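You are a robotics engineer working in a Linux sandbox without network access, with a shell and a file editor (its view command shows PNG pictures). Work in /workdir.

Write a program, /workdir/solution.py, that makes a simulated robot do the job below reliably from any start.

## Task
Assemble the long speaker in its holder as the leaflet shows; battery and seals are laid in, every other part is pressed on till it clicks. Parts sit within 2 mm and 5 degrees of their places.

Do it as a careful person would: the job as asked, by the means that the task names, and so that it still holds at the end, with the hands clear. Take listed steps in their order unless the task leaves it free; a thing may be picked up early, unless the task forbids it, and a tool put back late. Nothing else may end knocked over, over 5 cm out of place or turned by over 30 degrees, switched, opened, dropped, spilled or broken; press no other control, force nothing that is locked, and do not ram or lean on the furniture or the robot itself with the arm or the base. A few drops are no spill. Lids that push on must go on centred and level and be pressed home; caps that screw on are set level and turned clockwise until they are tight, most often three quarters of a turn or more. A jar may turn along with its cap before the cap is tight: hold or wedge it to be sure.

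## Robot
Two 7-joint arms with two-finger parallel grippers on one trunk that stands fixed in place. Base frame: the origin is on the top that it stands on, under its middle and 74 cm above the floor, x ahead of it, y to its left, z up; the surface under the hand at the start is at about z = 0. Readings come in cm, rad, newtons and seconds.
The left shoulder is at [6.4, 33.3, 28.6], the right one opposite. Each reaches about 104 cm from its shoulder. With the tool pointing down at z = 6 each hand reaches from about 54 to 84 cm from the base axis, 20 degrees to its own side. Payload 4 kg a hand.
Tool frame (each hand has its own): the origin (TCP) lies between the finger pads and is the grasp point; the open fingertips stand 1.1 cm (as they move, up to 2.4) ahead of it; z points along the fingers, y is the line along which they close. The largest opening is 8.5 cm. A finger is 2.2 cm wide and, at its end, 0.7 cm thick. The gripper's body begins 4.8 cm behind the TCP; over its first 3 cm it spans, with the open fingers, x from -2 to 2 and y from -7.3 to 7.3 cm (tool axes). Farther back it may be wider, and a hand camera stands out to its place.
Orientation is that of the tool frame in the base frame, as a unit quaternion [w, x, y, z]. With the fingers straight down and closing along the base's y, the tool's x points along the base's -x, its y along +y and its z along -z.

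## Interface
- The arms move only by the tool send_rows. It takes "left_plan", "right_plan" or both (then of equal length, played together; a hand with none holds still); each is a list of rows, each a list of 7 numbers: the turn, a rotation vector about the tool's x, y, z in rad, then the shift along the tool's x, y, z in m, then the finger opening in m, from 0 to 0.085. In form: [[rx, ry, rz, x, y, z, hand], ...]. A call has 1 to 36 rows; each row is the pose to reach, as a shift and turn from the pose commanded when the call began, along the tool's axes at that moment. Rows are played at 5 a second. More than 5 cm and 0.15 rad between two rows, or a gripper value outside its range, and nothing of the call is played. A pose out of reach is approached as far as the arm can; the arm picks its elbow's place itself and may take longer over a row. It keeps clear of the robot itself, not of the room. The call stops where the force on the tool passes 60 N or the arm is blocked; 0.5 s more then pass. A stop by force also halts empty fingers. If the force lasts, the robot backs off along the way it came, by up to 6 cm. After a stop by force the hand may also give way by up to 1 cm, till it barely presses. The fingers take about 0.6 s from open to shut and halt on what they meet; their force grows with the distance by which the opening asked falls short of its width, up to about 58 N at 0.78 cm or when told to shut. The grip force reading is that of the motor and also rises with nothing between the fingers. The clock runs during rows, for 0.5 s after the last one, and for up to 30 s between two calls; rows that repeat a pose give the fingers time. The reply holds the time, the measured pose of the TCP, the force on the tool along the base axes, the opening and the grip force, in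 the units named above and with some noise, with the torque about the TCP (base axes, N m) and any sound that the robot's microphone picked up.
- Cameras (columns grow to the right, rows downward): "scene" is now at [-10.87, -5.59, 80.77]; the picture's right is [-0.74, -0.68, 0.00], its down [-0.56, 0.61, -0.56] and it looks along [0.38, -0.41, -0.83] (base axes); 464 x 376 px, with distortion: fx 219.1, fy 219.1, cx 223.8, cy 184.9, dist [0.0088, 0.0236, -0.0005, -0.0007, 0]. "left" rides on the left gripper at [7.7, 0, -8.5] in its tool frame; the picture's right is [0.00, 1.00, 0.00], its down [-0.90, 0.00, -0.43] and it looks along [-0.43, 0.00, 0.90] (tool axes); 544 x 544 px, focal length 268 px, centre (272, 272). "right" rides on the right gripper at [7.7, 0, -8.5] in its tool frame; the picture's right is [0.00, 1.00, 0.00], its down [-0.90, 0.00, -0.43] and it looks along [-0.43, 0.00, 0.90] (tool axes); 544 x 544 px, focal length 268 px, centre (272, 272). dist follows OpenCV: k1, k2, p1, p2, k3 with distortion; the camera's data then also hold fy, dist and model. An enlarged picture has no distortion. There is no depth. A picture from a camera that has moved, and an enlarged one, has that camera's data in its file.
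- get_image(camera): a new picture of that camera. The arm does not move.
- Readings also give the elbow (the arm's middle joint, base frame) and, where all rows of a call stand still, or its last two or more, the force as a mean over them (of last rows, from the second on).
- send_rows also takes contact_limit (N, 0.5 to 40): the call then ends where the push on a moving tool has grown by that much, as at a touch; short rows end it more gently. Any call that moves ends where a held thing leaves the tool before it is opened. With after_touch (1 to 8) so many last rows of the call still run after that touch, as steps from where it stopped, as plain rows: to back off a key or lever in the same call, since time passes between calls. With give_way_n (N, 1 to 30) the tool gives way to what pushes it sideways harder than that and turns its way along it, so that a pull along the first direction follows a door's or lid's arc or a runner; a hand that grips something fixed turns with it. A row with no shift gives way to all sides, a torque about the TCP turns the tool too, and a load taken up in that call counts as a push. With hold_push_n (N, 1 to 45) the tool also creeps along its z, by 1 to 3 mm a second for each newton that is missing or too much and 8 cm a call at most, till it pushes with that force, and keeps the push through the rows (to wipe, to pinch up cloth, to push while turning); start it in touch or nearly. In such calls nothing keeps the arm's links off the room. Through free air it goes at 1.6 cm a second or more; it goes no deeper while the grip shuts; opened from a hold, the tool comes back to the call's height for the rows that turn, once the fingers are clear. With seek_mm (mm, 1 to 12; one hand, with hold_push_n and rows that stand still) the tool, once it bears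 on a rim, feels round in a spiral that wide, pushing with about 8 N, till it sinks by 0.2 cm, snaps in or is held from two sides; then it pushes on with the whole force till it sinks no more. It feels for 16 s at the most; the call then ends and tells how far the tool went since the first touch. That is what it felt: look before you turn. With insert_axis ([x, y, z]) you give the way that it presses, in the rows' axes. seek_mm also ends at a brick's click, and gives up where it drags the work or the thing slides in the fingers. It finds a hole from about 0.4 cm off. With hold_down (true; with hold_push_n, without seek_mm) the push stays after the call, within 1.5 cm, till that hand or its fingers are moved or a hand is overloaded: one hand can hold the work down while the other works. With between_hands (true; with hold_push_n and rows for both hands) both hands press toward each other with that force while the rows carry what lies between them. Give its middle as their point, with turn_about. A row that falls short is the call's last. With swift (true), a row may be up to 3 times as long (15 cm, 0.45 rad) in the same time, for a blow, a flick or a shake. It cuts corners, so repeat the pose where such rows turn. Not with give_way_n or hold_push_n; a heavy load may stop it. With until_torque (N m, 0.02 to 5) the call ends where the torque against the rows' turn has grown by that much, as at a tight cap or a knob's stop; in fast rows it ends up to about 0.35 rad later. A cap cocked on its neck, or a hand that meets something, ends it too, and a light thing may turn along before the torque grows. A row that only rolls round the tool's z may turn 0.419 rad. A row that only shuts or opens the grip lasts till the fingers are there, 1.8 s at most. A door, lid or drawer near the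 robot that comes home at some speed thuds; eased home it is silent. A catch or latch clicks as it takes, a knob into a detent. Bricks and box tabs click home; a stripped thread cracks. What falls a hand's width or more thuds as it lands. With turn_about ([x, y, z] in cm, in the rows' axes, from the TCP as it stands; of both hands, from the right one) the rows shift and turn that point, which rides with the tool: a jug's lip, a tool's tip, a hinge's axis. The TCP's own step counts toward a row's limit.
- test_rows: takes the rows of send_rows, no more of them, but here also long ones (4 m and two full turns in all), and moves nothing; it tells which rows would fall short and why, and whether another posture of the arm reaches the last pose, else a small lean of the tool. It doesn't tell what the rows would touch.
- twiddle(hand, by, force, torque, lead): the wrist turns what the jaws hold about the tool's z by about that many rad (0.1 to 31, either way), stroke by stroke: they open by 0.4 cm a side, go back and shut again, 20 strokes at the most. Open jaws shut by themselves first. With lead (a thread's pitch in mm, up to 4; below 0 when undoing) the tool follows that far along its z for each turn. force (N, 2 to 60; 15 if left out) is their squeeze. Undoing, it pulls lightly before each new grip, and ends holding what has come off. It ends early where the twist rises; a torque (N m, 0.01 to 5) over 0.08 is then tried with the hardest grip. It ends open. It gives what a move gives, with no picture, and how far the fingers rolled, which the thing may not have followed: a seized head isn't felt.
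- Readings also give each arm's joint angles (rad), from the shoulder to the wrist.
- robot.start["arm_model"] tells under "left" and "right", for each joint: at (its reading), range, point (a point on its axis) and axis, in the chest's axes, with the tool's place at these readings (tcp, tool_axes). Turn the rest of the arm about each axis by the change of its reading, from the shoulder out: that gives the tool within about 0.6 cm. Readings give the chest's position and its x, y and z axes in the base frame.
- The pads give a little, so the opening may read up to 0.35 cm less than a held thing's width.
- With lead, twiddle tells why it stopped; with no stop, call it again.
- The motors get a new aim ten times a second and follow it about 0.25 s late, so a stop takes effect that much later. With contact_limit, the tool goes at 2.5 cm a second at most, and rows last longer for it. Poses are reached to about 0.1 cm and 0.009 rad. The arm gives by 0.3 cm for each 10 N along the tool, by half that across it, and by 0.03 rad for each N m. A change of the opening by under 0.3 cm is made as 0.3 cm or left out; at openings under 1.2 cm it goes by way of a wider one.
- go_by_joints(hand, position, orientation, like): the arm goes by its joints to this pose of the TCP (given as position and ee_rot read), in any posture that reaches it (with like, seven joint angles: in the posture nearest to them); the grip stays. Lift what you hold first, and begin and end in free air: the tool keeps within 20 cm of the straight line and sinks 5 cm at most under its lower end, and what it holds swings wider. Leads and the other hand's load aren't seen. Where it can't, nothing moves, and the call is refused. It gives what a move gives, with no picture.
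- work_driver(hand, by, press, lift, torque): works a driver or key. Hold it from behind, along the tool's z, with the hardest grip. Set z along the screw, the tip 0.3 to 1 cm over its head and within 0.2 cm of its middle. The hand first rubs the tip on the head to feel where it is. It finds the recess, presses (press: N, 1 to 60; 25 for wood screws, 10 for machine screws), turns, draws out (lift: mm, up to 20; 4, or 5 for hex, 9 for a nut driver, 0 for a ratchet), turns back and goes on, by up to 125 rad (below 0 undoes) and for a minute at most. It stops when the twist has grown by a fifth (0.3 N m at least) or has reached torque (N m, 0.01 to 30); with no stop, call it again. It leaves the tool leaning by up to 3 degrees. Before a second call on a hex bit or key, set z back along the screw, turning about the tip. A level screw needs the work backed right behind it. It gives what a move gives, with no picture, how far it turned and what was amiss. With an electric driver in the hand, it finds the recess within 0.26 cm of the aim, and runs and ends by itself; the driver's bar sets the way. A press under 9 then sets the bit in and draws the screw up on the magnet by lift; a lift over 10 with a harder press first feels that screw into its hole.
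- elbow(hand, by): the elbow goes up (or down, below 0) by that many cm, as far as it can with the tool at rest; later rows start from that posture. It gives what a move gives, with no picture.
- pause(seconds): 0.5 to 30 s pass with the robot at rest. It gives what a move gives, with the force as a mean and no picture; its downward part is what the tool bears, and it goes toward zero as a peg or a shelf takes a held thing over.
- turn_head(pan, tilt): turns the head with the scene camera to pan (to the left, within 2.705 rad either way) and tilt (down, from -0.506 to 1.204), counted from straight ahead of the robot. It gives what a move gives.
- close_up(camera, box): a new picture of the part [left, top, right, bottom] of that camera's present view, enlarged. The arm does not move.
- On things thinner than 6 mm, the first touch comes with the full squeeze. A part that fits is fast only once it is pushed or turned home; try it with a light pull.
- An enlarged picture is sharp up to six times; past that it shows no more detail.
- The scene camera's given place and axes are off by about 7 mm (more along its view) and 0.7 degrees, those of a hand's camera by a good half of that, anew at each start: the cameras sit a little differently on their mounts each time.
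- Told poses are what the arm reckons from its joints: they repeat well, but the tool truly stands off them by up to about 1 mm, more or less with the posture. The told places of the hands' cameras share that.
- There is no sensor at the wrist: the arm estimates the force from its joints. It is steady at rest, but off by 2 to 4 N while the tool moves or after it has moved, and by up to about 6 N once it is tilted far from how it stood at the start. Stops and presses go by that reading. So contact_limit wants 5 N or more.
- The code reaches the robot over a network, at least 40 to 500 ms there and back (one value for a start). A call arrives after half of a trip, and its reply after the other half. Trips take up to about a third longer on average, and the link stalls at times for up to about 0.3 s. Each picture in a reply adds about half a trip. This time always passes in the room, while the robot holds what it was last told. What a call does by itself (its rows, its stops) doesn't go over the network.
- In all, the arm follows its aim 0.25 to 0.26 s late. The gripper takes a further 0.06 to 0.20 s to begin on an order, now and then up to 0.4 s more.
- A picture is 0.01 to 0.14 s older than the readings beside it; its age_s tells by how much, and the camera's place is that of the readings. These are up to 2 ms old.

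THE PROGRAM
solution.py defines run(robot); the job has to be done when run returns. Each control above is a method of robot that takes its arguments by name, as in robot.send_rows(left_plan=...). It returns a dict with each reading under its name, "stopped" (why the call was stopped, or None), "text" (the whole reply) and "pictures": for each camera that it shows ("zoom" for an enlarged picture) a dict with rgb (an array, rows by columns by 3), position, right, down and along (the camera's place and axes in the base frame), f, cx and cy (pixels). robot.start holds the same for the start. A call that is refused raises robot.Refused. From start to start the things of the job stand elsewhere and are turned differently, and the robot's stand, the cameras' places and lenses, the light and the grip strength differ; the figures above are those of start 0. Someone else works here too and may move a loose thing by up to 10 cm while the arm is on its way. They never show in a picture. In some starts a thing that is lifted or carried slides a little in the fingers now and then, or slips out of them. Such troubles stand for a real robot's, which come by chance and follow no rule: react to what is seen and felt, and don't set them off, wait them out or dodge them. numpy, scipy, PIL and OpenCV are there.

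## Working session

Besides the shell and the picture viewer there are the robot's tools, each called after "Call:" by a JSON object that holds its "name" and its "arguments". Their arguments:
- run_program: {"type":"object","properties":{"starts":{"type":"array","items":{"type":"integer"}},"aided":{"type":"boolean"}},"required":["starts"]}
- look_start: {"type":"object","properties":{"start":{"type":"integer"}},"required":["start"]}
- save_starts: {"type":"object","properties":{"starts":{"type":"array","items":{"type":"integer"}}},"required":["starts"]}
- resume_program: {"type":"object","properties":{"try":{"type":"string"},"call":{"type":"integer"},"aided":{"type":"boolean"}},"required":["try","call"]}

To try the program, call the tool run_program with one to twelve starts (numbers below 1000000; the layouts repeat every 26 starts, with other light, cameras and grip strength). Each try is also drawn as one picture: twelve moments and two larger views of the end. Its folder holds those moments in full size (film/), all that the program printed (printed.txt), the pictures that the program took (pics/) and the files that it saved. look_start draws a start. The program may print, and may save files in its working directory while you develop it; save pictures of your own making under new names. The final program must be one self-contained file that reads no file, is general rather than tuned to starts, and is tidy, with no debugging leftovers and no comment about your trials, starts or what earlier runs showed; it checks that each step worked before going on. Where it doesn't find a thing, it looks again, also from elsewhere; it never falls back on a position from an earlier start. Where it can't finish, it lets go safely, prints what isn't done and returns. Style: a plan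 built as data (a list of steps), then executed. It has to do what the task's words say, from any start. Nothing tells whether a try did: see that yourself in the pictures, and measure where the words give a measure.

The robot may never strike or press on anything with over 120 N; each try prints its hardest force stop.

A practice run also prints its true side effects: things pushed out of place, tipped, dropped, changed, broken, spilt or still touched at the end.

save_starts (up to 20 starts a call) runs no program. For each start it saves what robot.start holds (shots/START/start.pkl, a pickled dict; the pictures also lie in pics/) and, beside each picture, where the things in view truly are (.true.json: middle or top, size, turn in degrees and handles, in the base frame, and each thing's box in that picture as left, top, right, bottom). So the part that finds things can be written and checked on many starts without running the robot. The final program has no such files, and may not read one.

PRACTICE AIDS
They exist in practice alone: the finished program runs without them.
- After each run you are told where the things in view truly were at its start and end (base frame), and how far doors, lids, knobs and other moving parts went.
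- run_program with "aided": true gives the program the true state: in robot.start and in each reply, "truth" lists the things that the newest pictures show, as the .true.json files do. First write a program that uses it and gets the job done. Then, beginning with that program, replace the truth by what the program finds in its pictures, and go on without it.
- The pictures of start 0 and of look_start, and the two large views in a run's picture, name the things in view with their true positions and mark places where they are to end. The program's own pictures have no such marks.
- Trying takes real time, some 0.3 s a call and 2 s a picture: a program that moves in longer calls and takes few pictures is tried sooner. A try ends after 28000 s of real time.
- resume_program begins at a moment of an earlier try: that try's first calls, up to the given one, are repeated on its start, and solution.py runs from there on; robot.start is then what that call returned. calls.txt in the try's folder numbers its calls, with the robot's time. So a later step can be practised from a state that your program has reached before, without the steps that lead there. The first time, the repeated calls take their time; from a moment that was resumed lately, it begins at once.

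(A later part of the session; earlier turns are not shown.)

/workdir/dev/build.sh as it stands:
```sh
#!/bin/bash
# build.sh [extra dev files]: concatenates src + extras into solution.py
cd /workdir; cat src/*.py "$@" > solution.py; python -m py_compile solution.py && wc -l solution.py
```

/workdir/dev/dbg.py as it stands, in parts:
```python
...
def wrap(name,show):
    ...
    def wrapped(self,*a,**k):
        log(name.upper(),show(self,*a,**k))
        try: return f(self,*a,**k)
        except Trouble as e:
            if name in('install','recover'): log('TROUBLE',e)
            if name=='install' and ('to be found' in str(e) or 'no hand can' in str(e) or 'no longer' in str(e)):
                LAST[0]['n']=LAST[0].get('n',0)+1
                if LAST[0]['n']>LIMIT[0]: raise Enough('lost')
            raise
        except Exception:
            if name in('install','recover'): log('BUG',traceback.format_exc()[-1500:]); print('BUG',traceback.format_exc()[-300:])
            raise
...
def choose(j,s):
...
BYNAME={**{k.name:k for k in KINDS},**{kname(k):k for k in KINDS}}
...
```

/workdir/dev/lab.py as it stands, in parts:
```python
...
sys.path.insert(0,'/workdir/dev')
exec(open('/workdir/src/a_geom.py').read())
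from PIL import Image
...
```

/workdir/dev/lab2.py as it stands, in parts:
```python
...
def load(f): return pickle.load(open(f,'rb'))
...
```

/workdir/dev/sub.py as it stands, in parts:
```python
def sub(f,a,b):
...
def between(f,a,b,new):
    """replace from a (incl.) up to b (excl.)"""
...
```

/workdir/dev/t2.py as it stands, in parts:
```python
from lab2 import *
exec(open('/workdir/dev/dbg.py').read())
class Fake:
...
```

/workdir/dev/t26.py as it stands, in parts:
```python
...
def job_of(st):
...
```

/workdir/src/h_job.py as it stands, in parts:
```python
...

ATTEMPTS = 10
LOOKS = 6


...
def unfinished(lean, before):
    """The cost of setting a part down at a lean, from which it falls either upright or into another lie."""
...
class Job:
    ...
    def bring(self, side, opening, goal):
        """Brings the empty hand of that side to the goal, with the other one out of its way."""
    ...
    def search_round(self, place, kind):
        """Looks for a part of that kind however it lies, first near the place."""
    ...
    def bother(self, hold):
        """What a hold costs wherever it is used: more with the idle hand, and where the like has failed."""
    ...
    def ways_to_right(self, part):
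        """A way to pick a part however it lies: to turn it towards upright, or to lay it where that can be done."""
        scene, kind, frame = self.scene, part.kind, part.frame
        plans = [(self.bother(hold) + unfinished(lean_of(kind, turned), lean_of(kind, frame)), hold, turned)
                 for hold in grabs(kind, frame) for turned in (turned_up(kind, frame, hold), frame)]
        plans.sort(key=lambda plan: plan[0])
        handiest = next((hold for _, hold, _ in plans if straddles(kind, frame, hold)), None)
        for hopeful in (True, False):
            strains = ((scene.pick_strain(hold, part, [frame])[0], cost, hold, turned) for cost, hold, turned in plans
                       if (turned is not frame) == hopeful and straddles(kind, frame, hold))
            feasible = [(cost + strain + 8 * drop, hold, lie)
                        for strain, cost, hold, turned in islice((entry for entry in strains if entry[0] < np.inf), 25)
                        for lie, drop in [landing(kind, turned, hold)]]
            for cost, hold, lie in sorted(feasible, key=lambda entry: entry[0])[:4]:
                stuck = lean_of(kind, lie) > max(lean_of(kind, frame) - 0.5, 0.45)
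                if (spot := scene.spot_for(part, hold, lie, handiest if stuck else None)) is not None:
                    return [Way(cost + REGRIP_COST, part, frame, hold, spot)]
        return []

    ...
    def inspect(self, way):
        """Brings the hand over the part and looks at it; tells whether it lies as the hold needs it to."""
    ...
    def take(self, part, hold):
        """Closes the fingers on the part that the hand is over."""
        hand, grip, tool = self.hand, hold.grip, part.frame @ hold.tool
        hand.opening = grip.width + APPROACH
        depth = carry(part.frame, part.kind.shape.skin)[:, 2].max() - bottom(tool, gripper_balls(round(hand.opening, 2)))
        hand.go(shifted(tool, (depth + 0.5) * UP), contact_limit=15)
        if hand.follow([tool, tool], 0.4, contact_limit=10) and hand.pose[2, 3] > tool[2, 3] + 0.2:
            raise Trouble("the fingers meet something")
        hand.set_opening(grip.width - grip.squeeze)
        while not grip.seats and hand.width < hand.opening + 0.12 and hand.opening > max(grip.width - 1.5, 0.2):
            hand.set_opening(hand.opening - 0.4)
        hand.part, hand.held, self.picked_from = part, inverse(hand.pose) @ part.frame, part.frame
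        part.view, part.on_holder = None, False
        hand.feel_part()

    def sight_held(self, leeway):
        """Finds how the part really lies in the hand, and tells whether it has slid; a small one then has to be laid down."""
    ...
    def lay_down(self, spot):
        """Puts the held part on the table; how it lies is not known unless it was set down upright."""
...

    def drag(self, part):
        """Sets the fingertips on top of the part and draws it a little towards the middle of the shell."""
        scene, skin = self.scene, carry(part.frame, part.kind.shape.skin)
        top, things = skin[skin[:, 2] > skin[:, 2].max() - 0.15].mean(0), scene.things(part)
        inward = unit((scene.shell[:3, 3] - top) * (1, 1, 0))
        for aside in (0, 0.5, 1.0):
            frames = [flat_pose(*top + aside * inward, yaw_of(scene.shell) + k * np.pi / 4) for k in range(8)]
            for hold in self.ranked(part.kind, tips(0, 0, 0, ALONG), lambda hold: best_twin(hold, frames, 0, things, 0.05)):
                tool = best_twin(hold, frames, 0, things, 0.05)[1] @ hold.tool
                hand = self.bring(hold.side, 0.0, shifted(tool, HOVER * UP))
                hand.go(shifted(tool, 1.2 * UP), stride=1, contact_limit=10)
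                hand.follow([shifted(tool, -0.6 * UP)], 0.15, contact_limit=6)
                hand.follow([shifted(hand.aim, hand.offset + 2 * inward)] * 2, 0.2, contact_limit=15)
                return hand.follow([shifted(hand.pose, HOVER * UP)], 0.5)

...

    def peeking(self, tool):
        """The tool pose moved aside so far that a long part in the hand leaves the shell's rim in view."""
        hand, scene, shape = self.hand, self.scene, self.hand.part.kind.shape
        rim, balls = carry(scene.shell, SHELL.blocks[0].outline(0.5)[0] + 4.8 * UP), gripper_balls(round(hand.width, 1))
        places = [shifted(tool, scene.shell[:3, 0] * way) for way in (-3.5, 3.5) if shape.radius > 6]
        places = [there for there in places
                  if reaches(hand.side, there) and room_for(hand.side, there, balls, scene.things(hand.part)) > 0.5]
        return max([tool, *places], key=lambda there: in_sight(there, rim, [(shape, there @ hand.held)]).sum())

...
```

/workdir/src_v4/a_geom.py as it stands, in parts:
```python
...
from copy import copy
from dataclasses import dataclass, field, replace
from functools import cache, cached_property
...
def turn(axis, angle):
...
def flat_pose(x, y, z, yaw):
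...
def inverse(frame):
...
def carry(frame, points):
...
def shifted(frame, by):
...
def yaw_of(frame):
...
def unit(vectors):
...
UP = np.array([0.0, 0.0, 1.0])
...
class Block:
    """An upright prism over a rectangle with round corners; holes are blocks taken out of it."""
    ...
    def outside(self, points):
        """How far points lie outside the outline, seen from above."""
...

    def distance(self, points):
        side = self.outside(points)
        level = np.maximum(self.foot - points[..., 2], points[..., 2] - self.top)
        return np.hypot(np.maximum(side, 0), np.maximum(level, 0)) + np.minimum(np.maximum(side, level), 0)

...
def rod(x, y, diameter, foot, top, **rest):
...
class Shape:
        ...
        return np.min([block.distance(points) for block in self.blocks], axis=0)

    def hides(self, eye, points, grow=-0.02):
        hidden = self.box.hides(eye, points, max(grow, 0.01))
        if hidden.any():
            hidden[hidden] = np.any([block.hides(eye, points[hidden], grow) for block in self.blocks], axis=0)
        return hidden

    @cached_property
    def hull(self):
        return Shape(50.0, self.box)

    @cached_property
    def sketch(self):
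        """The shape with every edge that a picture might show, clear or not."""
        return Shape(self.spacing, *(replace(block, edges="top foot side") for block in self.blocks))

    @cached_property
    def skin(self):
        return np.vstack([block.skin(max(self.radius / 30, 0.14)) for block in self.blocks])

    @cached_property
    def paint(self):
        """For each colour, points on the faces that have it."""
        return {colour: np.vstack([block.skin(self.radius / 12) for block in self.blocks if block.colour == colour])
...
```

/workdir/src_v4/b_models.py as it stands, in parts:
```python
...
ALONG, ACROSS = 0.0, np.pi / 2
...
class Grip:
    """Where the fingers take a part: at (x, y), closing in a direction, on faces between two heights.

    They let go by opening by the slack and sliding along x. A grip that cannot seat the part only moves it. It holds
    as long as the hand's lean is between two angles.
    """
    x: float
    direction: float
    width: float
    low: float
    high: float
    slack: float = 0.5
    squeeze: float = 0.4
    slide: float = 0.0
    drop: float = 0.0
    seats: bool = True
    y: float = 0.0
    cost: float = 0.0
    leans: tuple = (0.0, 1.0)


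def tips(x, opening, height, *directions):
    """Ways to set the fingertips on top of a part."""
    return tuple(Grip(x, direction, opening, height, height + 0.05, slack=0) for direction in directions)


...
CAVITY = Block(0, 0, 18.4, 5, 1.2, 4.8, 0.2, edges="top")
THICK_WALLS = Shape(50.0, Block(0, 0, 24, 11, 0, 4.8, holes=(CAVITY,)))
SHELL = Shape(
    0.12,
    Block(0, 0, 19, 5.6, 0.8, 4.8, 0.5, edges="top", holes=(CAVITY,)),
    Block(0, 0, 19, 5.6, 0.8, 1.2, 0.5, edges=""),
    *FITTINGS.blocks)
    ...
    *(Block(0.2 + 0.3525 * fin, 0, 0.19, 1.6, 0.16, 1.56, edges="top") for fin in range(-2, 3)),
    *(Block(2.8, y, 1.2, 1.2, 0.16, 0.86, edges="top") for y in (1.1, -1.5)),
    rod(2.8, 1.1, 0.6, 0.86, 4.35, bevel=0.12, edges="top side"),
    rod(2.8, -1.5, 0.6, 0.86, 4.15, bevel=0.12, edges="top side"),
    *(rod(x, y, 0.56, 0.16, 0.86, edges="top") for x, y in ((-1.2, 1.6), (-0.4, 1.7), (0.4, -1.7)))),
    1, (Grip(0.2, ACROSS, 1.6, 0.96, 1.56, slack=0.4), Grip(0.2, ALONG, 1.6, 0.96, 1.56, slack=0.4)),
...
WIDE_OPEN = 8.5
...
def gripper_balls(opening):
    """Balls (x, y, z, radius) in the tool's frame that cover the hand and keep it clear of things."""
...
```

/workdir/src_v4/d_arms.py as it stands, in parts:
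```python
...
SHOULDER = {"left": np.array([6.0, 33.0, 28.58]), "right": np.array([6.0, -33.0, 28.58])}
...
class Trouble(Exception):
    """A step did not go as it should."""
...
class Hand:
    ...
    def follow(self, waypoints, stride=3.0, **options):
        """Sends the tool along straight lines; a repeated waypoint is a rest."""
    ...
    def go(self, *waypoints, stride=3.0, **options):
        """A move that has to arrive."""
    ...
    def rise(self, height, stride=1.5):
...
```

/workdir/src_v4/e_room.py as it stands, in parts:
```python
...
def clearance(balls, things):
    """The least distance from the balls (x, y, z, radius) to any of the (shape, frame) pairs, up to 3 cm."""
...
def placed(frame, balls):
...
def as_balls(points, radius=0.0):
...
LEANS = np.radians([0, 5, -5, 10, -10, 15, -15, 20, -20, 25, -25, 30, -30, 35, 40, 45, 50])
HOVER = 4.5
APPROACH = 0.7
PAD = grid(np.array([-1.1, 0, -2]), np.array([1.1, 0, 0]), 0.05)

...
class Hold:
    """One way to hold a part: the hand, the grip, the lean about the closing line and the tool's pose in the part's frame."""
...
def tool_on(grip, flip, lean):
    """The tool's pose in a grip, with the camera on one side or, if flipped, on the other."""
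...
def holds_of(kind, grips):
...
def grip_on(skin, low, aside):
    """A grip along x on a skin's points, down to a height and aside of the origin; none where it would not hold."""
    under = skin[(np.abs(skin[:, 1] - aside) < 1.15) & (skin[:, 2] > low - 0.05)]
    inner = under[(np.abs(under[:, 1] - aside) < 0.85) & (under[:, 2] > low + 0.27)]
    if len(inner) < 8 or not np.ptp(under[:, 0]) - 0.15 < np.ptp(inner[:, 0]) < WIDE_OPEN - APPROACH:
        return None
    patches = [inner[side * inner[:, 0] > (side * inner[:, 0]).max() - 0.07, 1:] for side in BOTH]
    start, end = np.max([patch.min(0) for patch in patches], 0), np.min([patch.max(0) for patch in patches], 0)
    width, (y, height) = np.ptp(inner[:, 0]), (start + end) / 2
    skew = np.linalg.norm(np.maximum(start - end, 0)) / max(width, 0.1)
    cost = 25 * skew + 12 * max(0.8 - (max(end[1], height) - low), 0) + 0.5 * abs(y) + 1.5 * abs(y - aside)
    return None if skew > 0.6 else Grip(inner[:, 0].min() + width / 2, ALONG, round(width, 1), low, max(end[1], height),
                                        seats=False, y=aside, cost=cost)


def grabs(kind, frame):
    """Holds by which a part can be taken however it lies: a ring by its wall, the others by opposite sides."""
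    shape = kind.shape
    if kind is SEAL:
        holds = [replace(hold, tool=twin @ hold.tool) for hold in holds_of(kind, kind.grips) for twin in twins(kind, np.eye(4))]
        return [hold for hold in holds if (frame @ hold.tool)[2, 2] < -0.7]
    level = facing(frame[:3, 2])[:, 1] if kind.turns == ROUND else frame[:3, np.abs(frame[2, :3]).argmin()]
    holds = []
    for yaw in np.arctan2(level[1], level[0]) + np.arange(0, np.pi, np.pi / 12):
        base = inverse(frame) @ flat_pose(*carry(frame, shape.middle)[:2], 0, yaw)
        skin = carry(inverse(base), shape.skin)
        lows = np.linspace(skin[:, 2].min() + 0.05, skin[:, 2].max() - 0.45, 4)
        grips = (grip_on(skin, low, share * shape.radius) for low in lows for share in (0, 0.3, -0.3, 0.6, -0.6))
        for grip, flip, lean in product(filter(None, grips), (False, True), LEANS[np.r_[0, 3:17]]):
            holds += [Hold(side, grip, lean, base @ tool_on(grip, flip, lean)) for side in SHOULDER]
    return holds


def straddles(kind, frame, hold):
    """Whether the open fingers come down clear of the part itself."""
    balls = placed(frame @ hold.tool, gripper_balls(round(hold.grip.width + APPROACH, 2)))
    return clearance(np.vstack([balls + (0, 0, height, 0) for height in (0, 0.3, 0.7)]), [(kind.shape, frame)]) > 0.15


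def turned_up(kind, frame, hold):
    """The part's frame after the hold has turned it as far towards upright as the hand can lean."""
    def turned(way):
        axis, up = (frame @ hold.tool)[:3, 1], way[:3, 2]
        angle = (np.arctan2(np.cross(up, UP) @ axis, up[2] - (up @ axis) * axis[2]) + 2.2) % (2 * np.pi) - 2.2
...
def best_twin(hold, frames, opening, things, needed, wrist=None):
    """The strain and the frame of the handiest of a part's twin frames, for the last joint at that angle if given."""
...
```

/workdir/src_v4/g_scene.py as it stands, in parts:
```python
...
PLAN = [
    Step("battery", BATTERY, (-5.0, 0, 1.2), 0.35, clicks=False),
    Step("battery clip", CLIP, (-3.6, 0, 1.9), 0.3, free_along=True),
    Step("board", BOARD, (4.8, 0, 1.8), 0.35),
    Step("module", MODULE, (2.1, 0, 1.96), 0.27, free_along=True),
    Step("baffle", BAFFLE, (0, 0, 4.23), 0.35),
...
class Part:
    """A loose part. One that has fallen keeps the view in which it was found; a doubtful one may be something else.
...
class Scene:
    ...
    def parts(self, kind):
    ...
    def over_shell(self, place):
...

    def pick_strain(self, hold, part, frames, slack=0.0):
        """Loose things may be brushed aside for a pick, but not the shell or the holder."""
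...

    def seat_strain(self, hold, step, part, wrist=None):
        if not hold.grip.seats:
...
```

```bash
cd /workdir && python - <<'E'
import sys; sys.path.insert(0,'dev')
from sub import *
H='src/h_job.py'; G='src/g_scene.py'
between(G,'    def pick_strain(self','    def seat_strain','''    def round_about(self, part):
        """The things as they hem a part in: the shell is solid from outside, and has thick walls from inside."""
        inside = CAVITY.outside(carry(inverse(self.shell), part.middle)) < 0
        return [*self.things(part), (THICK_WALLS if inside else SHELL.hull, self.shell)]

    def pick_strain(self, hold, part, frames, slack=0.0):
        """Loose things may be brushed aside for a pick, but not the shell or the holder."""
        needed = (-0.03 if self.over_shell(part.middle) else -0.3) - slack
        return best_twin(hold, frames, hold.grip.width + APPROACH, self.round_about(part), needed)

    def slides(self, part):
        """Level shifts that the part has room for, each with the cost of taking it from there."""
        kind, things = part.kind, self.round_about(part)
        skin = carry(part.frame, kind.shape.skin[::len(kind.shape.skin) // 400 + 1]) + 0.15 * UP
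        touching = min(clearance(as_balls(skin), things), 0) - 0.06
        holds = [hold for hold in grabs(kind, part.frame) if hold.side == "left" and not hold.lean]
        holds = sorted((hold for hold in holds if straddles(kind, part.frame, hold)), key=lambda hold: hold.cost)[:60]
        hands = [(hold.cost, placed(part.frame @ hold.tool, gripper_balls(round(hold.grip.width + APPROACH, 2)))) for hold in holds]
        for yaw in yaw_of(self.shell) + np.arange(0, 2 * np.pi, np.pi / 8):
            shifts = np.outer(np.arange(0.25, 5.1, 0.25), turn("z", yaw)[:, 0])
            for shift in list(takewhile(lambda shift: clearance(as_balls(skin + shift), things) > touching, shifts))[::-3]:
                yield shift, min((cost + 30 * max(0.3 - clearance(balls + np.r_[shift, 0], things), 0) for cost, balls in hands), default=0)

''')
sub('src/e_room.py','def turned_up(kind','''def summits(kind, frame):
    """Points on top of a part however it lies: one by its middle, the others round about."""
    shape, skin = kind.shape, carry(frame, kind.shape.skin)
    aims = carry(frame, [shape.middle, *(0.3 * shape.middle + 0.7 * shape.corners)])
    return skin[list(dict.fromkeys((skin[:, 2] - 0.7 * np.linalg.norm((skin - aim)[:, :2], axis=1)).argmax() for aim in aims))]


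def turned_up(kind''')
between(H,'    def drag(self, part)','    def peeking','''    def way_to_drag(self, part):
        """A shift after which the part is easier to take, with a hand and a tool pose whose fingertips can draw it there."""
        scene, chance = self.scene, np.random.default_rng(len(self.failed_holds))
        slides = sorted(scene.slides(part), key=lambda slide: slide[1] + 0.4 * np.linalg.norm(slide[0]) + chance.random())
        holds = sorted(holds_of(part.kind, tips(0, 0, -0.1, ALONG)), key=self.bother)
        for shift, _ in slides[:8]:
            things = [(shape, shifted(frame, -share * shift)) for shape, frame in scene.things(part) for share in (0, 0.5, 1)]
            things.append((part.kind.shape, shifted(part.frame, -0.4 * UP)))
            for hold, summit in product(holds, summits(part.kind, part.frame)):
                frames = [flat_pose(*summit, yaw_of(scene.shell) + k * np.pi / 2) for k in range(4)]
                cost, frame = best_twin(hold, frames, 0, things, 0.03)
                if cost < np.inf:
                    return shift, hold.side, frame @ hold.tool
        raise Trouble("no hand can get at it where it lies")

    def drag(self, part):
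        """Sets the fingertips on top of the part and draws it to where there is more room to take it."""
        self.hold, self.pressed_in_vain = None, False
        shift, side, tool = self.way_to_drag(part)
        hand = self.bring(side, 0.0, shifted(tool, HOVER * UP))
        hand.go(shifted(tool, 1.2 * UP), stride=1, contact_limit=10)
        hand.follow([shifted(tool, -0.6 * UP)], 0.15, contact_limit=6)
        hand.follow([shifted(hand.aim, hand.offset + shift + 0.2 * unit(shift))] * 2, 0.2, contact_limit=15)
        hand.follow([shifted(hand.pose, HOVER * UP)], 0.5)

    def fetch(self, step):
        """Takes a part for the step, upright and in a hold that can seat it; a poor grip is not tried twice running."""
        for _ in range(10):
            if not self.scene.parts(step.kind):
                raise Trouble("it is not to be found")
            way = self.choose(step)
            if way is None or all(hold and hold.grip.cost > POOR_GRIP for hold in (way.hold, self.hold)):
                self.drag(way.part if way else self.scene.parts(step.kind)[-1])
                raise Trouble("it had to be drawn aside")
            if self.inspect(way):
                hand = self.hand
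                self.take(way.part, way.hold)
                if way.spot is None:
                    self.sight_held((0.1, 0.025 + abs(hand.width - way.hold.grip.width), 0.025, 0.005, 0.005, 0.02))
                    hand.rise(1.5)
                    return way.part
                hand.rise(1.5)
                self.lay_down(way.spot)
                if way.part.lost:
                    self.scene.loose.remove(way.part)
                    self.search_round(way.spot[:3, 3], way.part.kind)
        raise Trouble("no hold suits it")

''')
sub(H,'ATTEMPTS = 10\nLOOKS = 6\n','ATTEMPTS = 16\nLOOKS = 6\nPOOR_GRIP = 3.5\n')
sub(H,'''        """A way to pick a part however it lies: to turn it towards upright, or to lay it where that can be done."""
        scene, kind, frame = self.scene, part.kind, part.frame
        plans = [(self.bother(hold) + unfinished(''','''        """A way to pick a part however it lies: to turn it towards upright, or to lay it where that can be done.

        On the holder a sure grip matters more than a quick turn.
        """
        scene, kind, frame = self.scene, part.kind, part.frame
        haste = 0.15 if part.on_holder else 1.0
        plans = [(self.bother(hold) + haste * unfinished(''')
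sub('dev/dbg.py',"or 'no hand can' in str(e)","or 'no hand can' in str(e) or 'drawn aside' in str(e)")
E
cat > dev/t33.py <<'E'
# drag planning on the stuck cases
from t26 import *
CASES=['054_start1002/161','054_start1005/067','054_start1008/049','054_start1006/099','054_start1013/095','054_start1013/128','054_start1012/162']
for c in sys.argv[1:] or CASES:
    f=glob.glob(f'/workdir/runs/{c}_identify*.pkl')[0]; d=load(f); kind=BYNAME[f.split('identify_')[1][:-4]]
    j=job_of(d['state']); j.scene.loose=[p for p in j.scene.loose if p.kind is not kind]; p=Part(kind,d['frame'],1,on_holder=True); j.scene.loose.append(p)
    loc=lambda v: (j.scene.shell[:3,:3].T@v).round(1)
    print(c,kind.name,carry(inverse(j.scene.shell),p.middle).round(1)); t=time.time()
    w=j.choose(next(s for s in PLAN if s.kind is kind)); print('  grab',w and (round(w.cost,1),round(w.hold.grip.cost,1),round(np.degrees(w.hold.lean))),'%.0fs'%(time.time()-t)); t=time.time()
    S=sorted(j.scene.slides(p),key=lambda s:s[1]); print('  slides',len(S),[(loc(s)[:2].tolist(),round(c,1)) for s,c in S[:5]],'%.0fs'%(time.time()-t)); t=time.time()
    try:
        shift,side,tool=j.way_to_drag(p); print('  drag',loc(shift),side,'tip',carry(inverse(j.scene.shell)@tool,[0,0,2.42]).round(1),'z',loc(tool[:3,2]),'y',loc(tool[:3,1]),'%.0fs'%(time.time()-t))
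    except Trouble as e: print('  ',e,'%.0fs'%(time.time()-t))
E
cd dev && python t33.py
```

```text
054_start1002/161 baffle [-3.   7.6  1.3]
  grab None 1s
  slides 74 [([4.6, 1.9], np.float64(2.9)), ([3.5, 3.5], np.float64(2.9)), ([3.0, 3.0], np.float64(2.9)), ([2.5, 2.5], np.float64(2.9)), ([1.9, 1.9], np.float64(2.9))] 2s
  drag [0. 2. 0.] right tip [-3.   7.5  1.4] z [ 0.  0. -1.] y [1. 0. 0.] 2s
054_start1005/067 clip [-1.7 -1.1  2.6]
  grab (np.float64(29.0), np.float64(6.6), 35) 7s
  slides 18 [([4.3, -0.0], np.float64(1.2)), ([5.0, 0.0], np.float64(1.2)), ([3.2, 1.3], np.float64(2.4)), ([3.9, 1.6], np.float64(3.3)), ([3.5, -0.0], np.float64(4.2))] 2s
  drag [ 4.3 -0.   0. ] right tip [-1.5 -0.   3. ] z [-0.1 -0.  -1. ] y [-0.  1.  0.] 3s
054_start1008/049 clip [-5.6 -1.8  2.6]
  grab (np.float64(14.6), np.float64(1.1), 15) 8s
  slides 5 [([1.0, -0.0], np.float64(7.9)), ([0.2, -0.0], np.float64(7.9)), ([0.2, 0.1], np.float64(7.9)), ([-0.2, 0.1], np.float64(7.9)), ([-0.5, 0.0], np.float64(7.9))] 1s
  drag [-0.2  0.1  0. ] right tip [-7.  -1.4  4.2] z [-0.2  0.  -1. ] y [-0.  1.  0.] 1s
054_start1006/099 module [ 5.2 -1.6  2.8]
  grab None 20s
  slides 53 [([-0.9, 2.1], np.float64(4.1)), ([-3.9, 1.6], np.float64(4.2)), ([-4.6, 1.9], np.float64(7.1)), ([-0.6, 1.4], np.float64(7.8)), ([-0.9, 0.9], np.float64(8.5))] 7s
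  drag [-3.9  1.6  0. ] right tip [ 5.  -1.   3.5] z [-0.3  0.  -0.9] y [-0.  1.  0.] 7s
054_start1013/095 module [-0.6  0.2  1.9]
  grab None 26s
  slides 27 [([1.2, -0.5], np.float64(11.5)), ([1.2, -0.0], np.float64(11.7)), ([0.9, -0.9], np.float64(12.1)), ([0.9, 0.9], np.float64(12.3)), ([0.9, 0.4], np.float64(12.4))] 4s
  drag [ 1.2 -0.5  0. ] right tip [-0.6  0.2  2.5] z [ 0.  0. -1.] y [1. 0. 0.] 4s
054_start1013/128 module [-0.8 -0.9  2. ]
  grab None 17s
  slides 21 [([0.2, 0.1], np.float64(18.2)), ([0.6, 1.4], np.float64(20.4)), ([1.0, 0.0], np.float64(20.8)), ([0.2, 0.0], np.float64(20.8)), ([0.9, 2.1], np.float64(22.2))] 3s
  drag [0.2 0.1 0. ] right tip [-0.8 -0.9  2.6] z [-0.  -0.1 -1. ] y [-1.  0.  0.] 3s
054_start1012/162 driver [-16.3  -4.5   4.5]
  grab (np.float64(24.4), np.float64(1.2), -30) 3s
  slides 63 [([3.0, 3.0], np.float64(0.5)), ([2.5, 2.5], np.float64(0.5)), ([1.9, 4.6], np.float64(0.5)), ([1.6, 3.9], np.float64(0.5)), ([1.3, 3.2], np.float64(0.5))] 3s
  drag [0.  2.7 0. ] left tip [-16.7  -4.3   6.8] z [ 0.  -0.3 -1. ] y [1. 0. 0.] 3s
```

```bash
cd /workdir && grep -n "APPROACH" src/*.py | cut -c1-170 && python - <<'E'
import sys; sys.path.insert(0,'dev')
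from sub import *
B='src/b_models.py'; E_='src/e_room.py'; G='src/g_scene.py'; H='src/h_job.py'
sub(B,'''    *(Block(2.8, y, 1.2, 1.2, 0.16, 0.86, edges="top")''','''    Block(0.2, 0, 1.56, 1.56, 0.16, 1.45, edges=""),
    *(Block(2.8, y, 1.2, 1.2, 0.16, 0.86, edges="top")''')
sub(B,'rod(x, y, 0.56, 0.16, 0.86, edges="top")','rod(x, y, 0.56, 0.85, 0.86, edges="top")')
sub(B,'''    They let go by opening by the slack and sliding along x. A grip that cannot seat the part only moves it. It holds
    as long as the hand's lean is between two angles.''','''    They come down wider than the part by the gape, and let go by opening by the slack and sliding along x. A grip that
    cannot seat the part only moves it. It holds as long as the hand's lean is between two angles.''')
sub(B,'''    leans: tuple = (0.0, 1.0)
''','''    leans: tuple = (0.0, 1.0)
    gape: float = 0.7

    @property
    def opening(self):
        return round(self.width + self.gape, 2)
''')
sub(E_,'APPROACH = 0.7\n','')
sub(E_,'< WIDE_OPEN - APPROACH:','< WIDE_OPEN - Grip.gape:')
sub(E_,'gripper_balls(round(hold.grip.width + APPROACH, 2))','gripper_balls(hold.grip.opening)')
sub(E_,'for height in (0, 0.3, 0.7)]), [(kind.shape, frame)]) > 0.15','for height in (0, 0.3, 0.7)]), [(kind.shape, frame)]) > 0.1')
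sub(E_,'''        lows = np.linspace(skin[:, 2].min() + 0.05, skin[:, 2].max() - 0.45, 4)
        grips = (grip_on(skin, low, share * shape.radius) for low in lows for share in (0, 0.3, -0.3, 0.6, -0.6))
        for grip, flip, lean in product(filter(None, grips), (False, True), LEANS[np.r_[0, 3:17]]):
            holds += [Hold(side, grip, lean, base @ tool_on(grip, flip, lean)) for side in SHOULDER]
''','''        lows = np.linspace(skin[:, 2].min() + 0.05, skin[:, 2].max() - 0.38, 6)
        grips = (grip_on(skin, low, share * shape.radius) for low in lows for share in (0, 0.3, -0.3, 0.6, -0.6))
        for grip in filter(None, grips):
            tools = [(lean, base @ tool_on(grip, flip, lean)) for flip in (False, True) for lean in LEANS[np.r_[0, 3:17]]]
            holds += [Hold(side, variant, lean, tool) for variant in (grip, replace(grip, gape=0.34, cost=grip.cost + 2.5))
                      for lean, tool in tools for side in SHOULDER]
''')
sub(G,'hold.grip.width + APPROACH, self.round_about','hold.grip.opening, self.round_about')
sub(G,'gripper_balls(round(hold.grip.width + APPROACH, 2))','gripper_balls(hold.grip.opening)')
sub(G,'30 * max(0.3 - clearance','30 * max(0.2 - clearance')
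sub(H,'hand.opening = grip.width + APPROACH','hand.opening = grip.opening')
sub(H,'gripper_balls(round(hand.opening, 2)))\n        hand.go(shifted(tool, (depth','gripper_balls(grip.opening))\n        hand.go(shifted(tool, (depth')
E
cd dev && python -m cProfile -s cumtime t33.py 2>&1 | head -60 | cut -c1-200
```

```text
src/e_room.py:154:APPROACH = 0.7
src/e_room.py:214:    if len(inner) < 8 or not np.ptp(under[:, 0]) - 0.15 < np.ptp(inner[:, 0]) < WIDE_OPEN - APPROACH:
src/e_room.py:245:    balls = placed(frame @ hold.tool, gripper_balls(round(hold.grip.width + APPROACH, 2)))
src/g_scene.py:156:        return best_twin(hold, frames, hold.grip.width + APPROACH, self.round_about(part), needed)
src/g_scene.py:165:        hands = [(hold.cost, placed(part.frame @ hold.tool, gripper_balls(round(hold.grip.width + APPROACH, 2)))) for hold in holds]
src/h_job.py:379:        hand.opening = grip.width + APPROACH
054_start1002/161 baffle [-3.   7.6  1.3]
  grab (np.float64(21.4), np.float64(3.3), 10) 1s
  slides 74 [([4.6, 1.9], np.float64(2.9)), ([3.5, 3.5], np.float64(2.9)), ([3.0, 3.0], np.float64(2.9)), ([2.5, 2.5], np.float64(2.9)), ([1.9, 1.9], np.float64(2.9))] 8s
  drag [0. 2. 0.] right tip [-3.   7.5  1.4] z [ 0.  0. -1.] y [1. 0. 0.] 9s
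054_start1005/067 clip [-1.7 -1.1  2.6]
  grab (np.float64(32.8), np.float64(17.4), 10) 22s
  slides 18 [([3.2, 1.3], np.float64(0.9)), ([4.3, -0.0], np.float64(1.2)), ([4.6, 1.9], np.float64(6.7)), ([3.9, 1.6], np.float64(6.7)), ([5.0, 0.0], np.float64(7.2))] 3s
  drag [ 4.3 -0.   0. ] right tip [-1.5 -0.   3. ] z [-0.1 -0.  -1. ] y [-0.  1.  0.] 3s
054_start1008/049 clip [-5.6 -1.8  2.6]
  grab (np.float64(11.4), np.float64(1.1), 10) 14s
  slides 5 [([0.2, 0.1], np.float64(1.7)), ([-0.2, 0.1], np.float64(1.7)), ([1.0, -0.0], np.float64(4.6)), ([0.2, -0.0], np.float64(4.6)), ([-0.5, 0.0], np.float64(4.6))] 2s
  drag [-0.2  0.1  0. ] right tip [-7.  -1.4  4.2] z [-0.2  0.  -1. ] y [-0.  1.  0.] 2s
054_start1006/099 module [ 5.2 -1.6  2.8]
  grab (np.float64(19.8), np.float64(3.7), -10) 40s
  slides 14 [([-3.5, 0.0], np.float64(8.9)), ([-4.2, 0.0], np.float64(9.1)), ([-0.5, 0.0], np.float64(9.6)), ([-0.2, -0.1], np.float64(13.1)), ([-0.2, 0.1], np.float64(13.1))] 2s
  drag [-0.5  0.   0. ] right tip [ 6.1 -2.1  3.3] z [ 0.  0. -1.] y [ 0. -1.  0.] 2s
054_start1013/095 module [-0.6  0.2  1.9]
  grab None 83s
  slides 27 [([1.2, -0.0], np.float64(6.3)), ([1.2, -0.5], np.float64(6.3)), ([0.9, 0.4], np.float64(8.8)), ([0.9, -0.9], np.float64(9.0)), ([0.9, 0.9], np.float64(9.3))] 5s
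  drag [ 1.2 -0.5  0. ] right tip [-0.6  0.2  2.5] z [ 0.  0. -1.] y [1. 0. 0.] 5s
054_start1013/128 module [-0.8 -0.9  2. ]
  grab None 54s
  slides 21 [([0.2, 0.1], np.float64(15.2)), ([0.6, 1.4], np.float64(17.4)), ([1.0, 0.0], np.float64(17.8)), ([0.2, 0.0], np.float64(17.8)), ([0.9, 2.1], np.float64(19.2))] 2s
  drag [0.2 0.1 0. ] right tip [-0.8 -0.9  2.6] z [-0.  -0.1 -1. ] y [-1.  0.  0.] 3s
054_start1012/162 driver [-16.3  -4.5   4.5]
  grab (np.float64(23.6), np.float64(1.2), -30) 13s
  slides 63 [([3.0, 3.0], np.float64(0.5)), ([2.5, 2.5], np.float64(0.5)), ([1.9, 4.6], np.float64(0.5)), ([1.6, 3.9], np.float64(0.5)), ([1.3, 3.2], np.float64(0.5))] 4s
  drag [0.  2.7 0. ] left tip [-16.7  -4.3   6.8] z [ 0.  -0.3 -1. ] y [1. 0. 0.] 4s
         100273197 function calls (99896661 primitive calls) in 279.698 seconds

   Ordered by: cumulative time

   ncalls  tottime  percall  cumtime  percall filename:lineno(function)
    422/1    0.007    0.000  279.987  279.987 {built-in method builtins.exec}
        1    0.002    0.002  279.987  279.987 t33.py:1(<module>)
        7    0.102    0.015  226.548   32.364 h_job.py:345(choose)
        7    0.378    0.054  226.360   32.337 h_job.py:311(ways_to_right)
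   250601   18.347    0.000  210.169    0.001 e_room.py:24(clearance)
      102    0.071    0.001  195.434    1.916 h_job.py:326(<genexpr>)
   142031    0.374    0.000  195.363    0.001 h_job.py:323(<genexpr>)
   142090    0.319    0.000  152.359    0.001 g_scene.py:153(pick_strain)
   540385    2.883    0.000  151.985    0.000 a_geom.py:224(distance)
   149256    0.644    0.000  148.087    0.001 e_room.py:294(best_twin)
   149846    1.227    0.000  146.422    0.001 e_room.py:279(strain)
  5541236   55.820    0.000  144.532    0.000 a_geom.py:139(distance)
    60529    0.378    0.000  131.856    0.002 e_room.py:39(room_for)
6101912/5825454   91.790    0.000   91.790    0.000 a_geom.py:130(outside)
888259/805019    0.327    0.000   53.111    0.000 {built-in method builtins.min}
386448/386434    0.152    0.000   52.298    0.000 {built-in method builtins.sorted}
      458    0.046    0.000   51.815    0.113 g_scene.py:158(slides)
   151165    2.142    0.000   45.083    0.000 e_room.py:244(straddles)
    25900    0.126    0.000   41.358    0.002 g_scene.py:169(<genexpr>)
        7    0.003    0.000   27.530    3.933 h_job.py:418(way_to_drag)
  5040886   21.202    0.000   21.202    0.000 {method 'reduce' of 'numpy.ufunc' objects}
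  1700240    0.720    0.000   15.495    0.000 {method 'max' of 'numpy.ndarray' objects}
  1700240    0.452    0.000   14.776    0.000 _methods.py:41(_amax)
  1964507    6.893    0.000   13.573    0.000 a_geom.py:46(inverse)
        6    0.009    0.002   12.053    2.009 g_scene.py:137(spot_for)
   128640    0.130    0.000   11.728    0.000 e_room.py:257(turned_up)
   278642    6.617    0.000   11.686    0.000 d_arms.py:22(joints_for)
```

```bash
cd /workdir && python - <<'E'
import sys; sys.path.insert(0,'dev')
from sub import *
A='src/a_geom.py'
sub(A,'from dataclasses import dataclass, field, replace','from dataclasses import astuple, dataclass, replace')
sub(A,'''    def distance(self, points):
        return np.min([block.distance(points) for block in self.blocks], axis=0)
''','''    @cached_property
    def solids(self):
        """The blocks, with all that have no holes rolled into one whose measures are arrays."""
        plain = [astuple(block)[:7] for block in self.blocks if not block.holes]
        return [block for block in self.blocks if block.holes] + ([Block(*np.transpose(plain))] if plain else [])

    def distance(self, points):
        return np.min([block.distance(points[:, None]).min(1) for block in self.solids], axis=0)
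''')
E
grep -n "field(" src/*.py | grep -v edge_field; cd dev && python t33.py 054_start1013/095 054_start1006/099 054_start1002/161| cut -c1-200
```

```text
054_start1013/095 module [-0.6  0.2  1.9]
  grab None 43s
  slides 27 [([1.2, -0.0], np.float64(6.3)), ([1.2, -0.5], np.float64(6.3)), ([0.9, 0.4], np.float64(8.8)), ([0.9, -0.9], np.float64(9.0)), ([0.9, 0.9], np.float64(9.3))] 2s
  drag [ 1.2 -0.5  0. ] right tip [-0.6  0.2  2.5] z [ 0.  0. -1.] y [1. 0. 0.] 2s
054_start1006/099 module [ 5.2 -1.6  2.8]
  grab (np.float64(19.8), np.float64(3.7), -10) 21s
  slides 14 [([-3.5, 0.0], np.float64(8.9)), ([-4.2, 0.0], np.float64(9.1)), ([-0.5, 0.0], np.float64(9.6)), ([-0.2, -0.1], np.float64(13.1)), ([-0.2, 0.1], np.float64(13.1))] 1s
  drag [-0.5  0.   0. ] right tip [ 6.1 -2.1  3.3] z [ 0.  0. -1.] y [ 0. -1.  0.] 2s
054_start1002/161 baffle [-3.   7.6  1.3]
  grab (np.float64(21.4), np.float64(3.3), 10) 1s
  slides 74 [([4.6, 1.9], np.float64(2.9)), ([3.5, 3.5], np.float64(2.9)), ([3.0, 3.0], np.float64(2.9)), ([2.5, 2.5], np.float64(2.9)), ([1.9, 1.9], np.float64(2.9))] 3s
  drag [0. 2. 0.] right tip [-3.   7.5  1.4] z [ 0.  0. -1.] y [1. 0. 0.] 2s
```

```bash
cd /workdir; dev/build.sh dev/dbg.py
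```

```text
2478 solution.py
```

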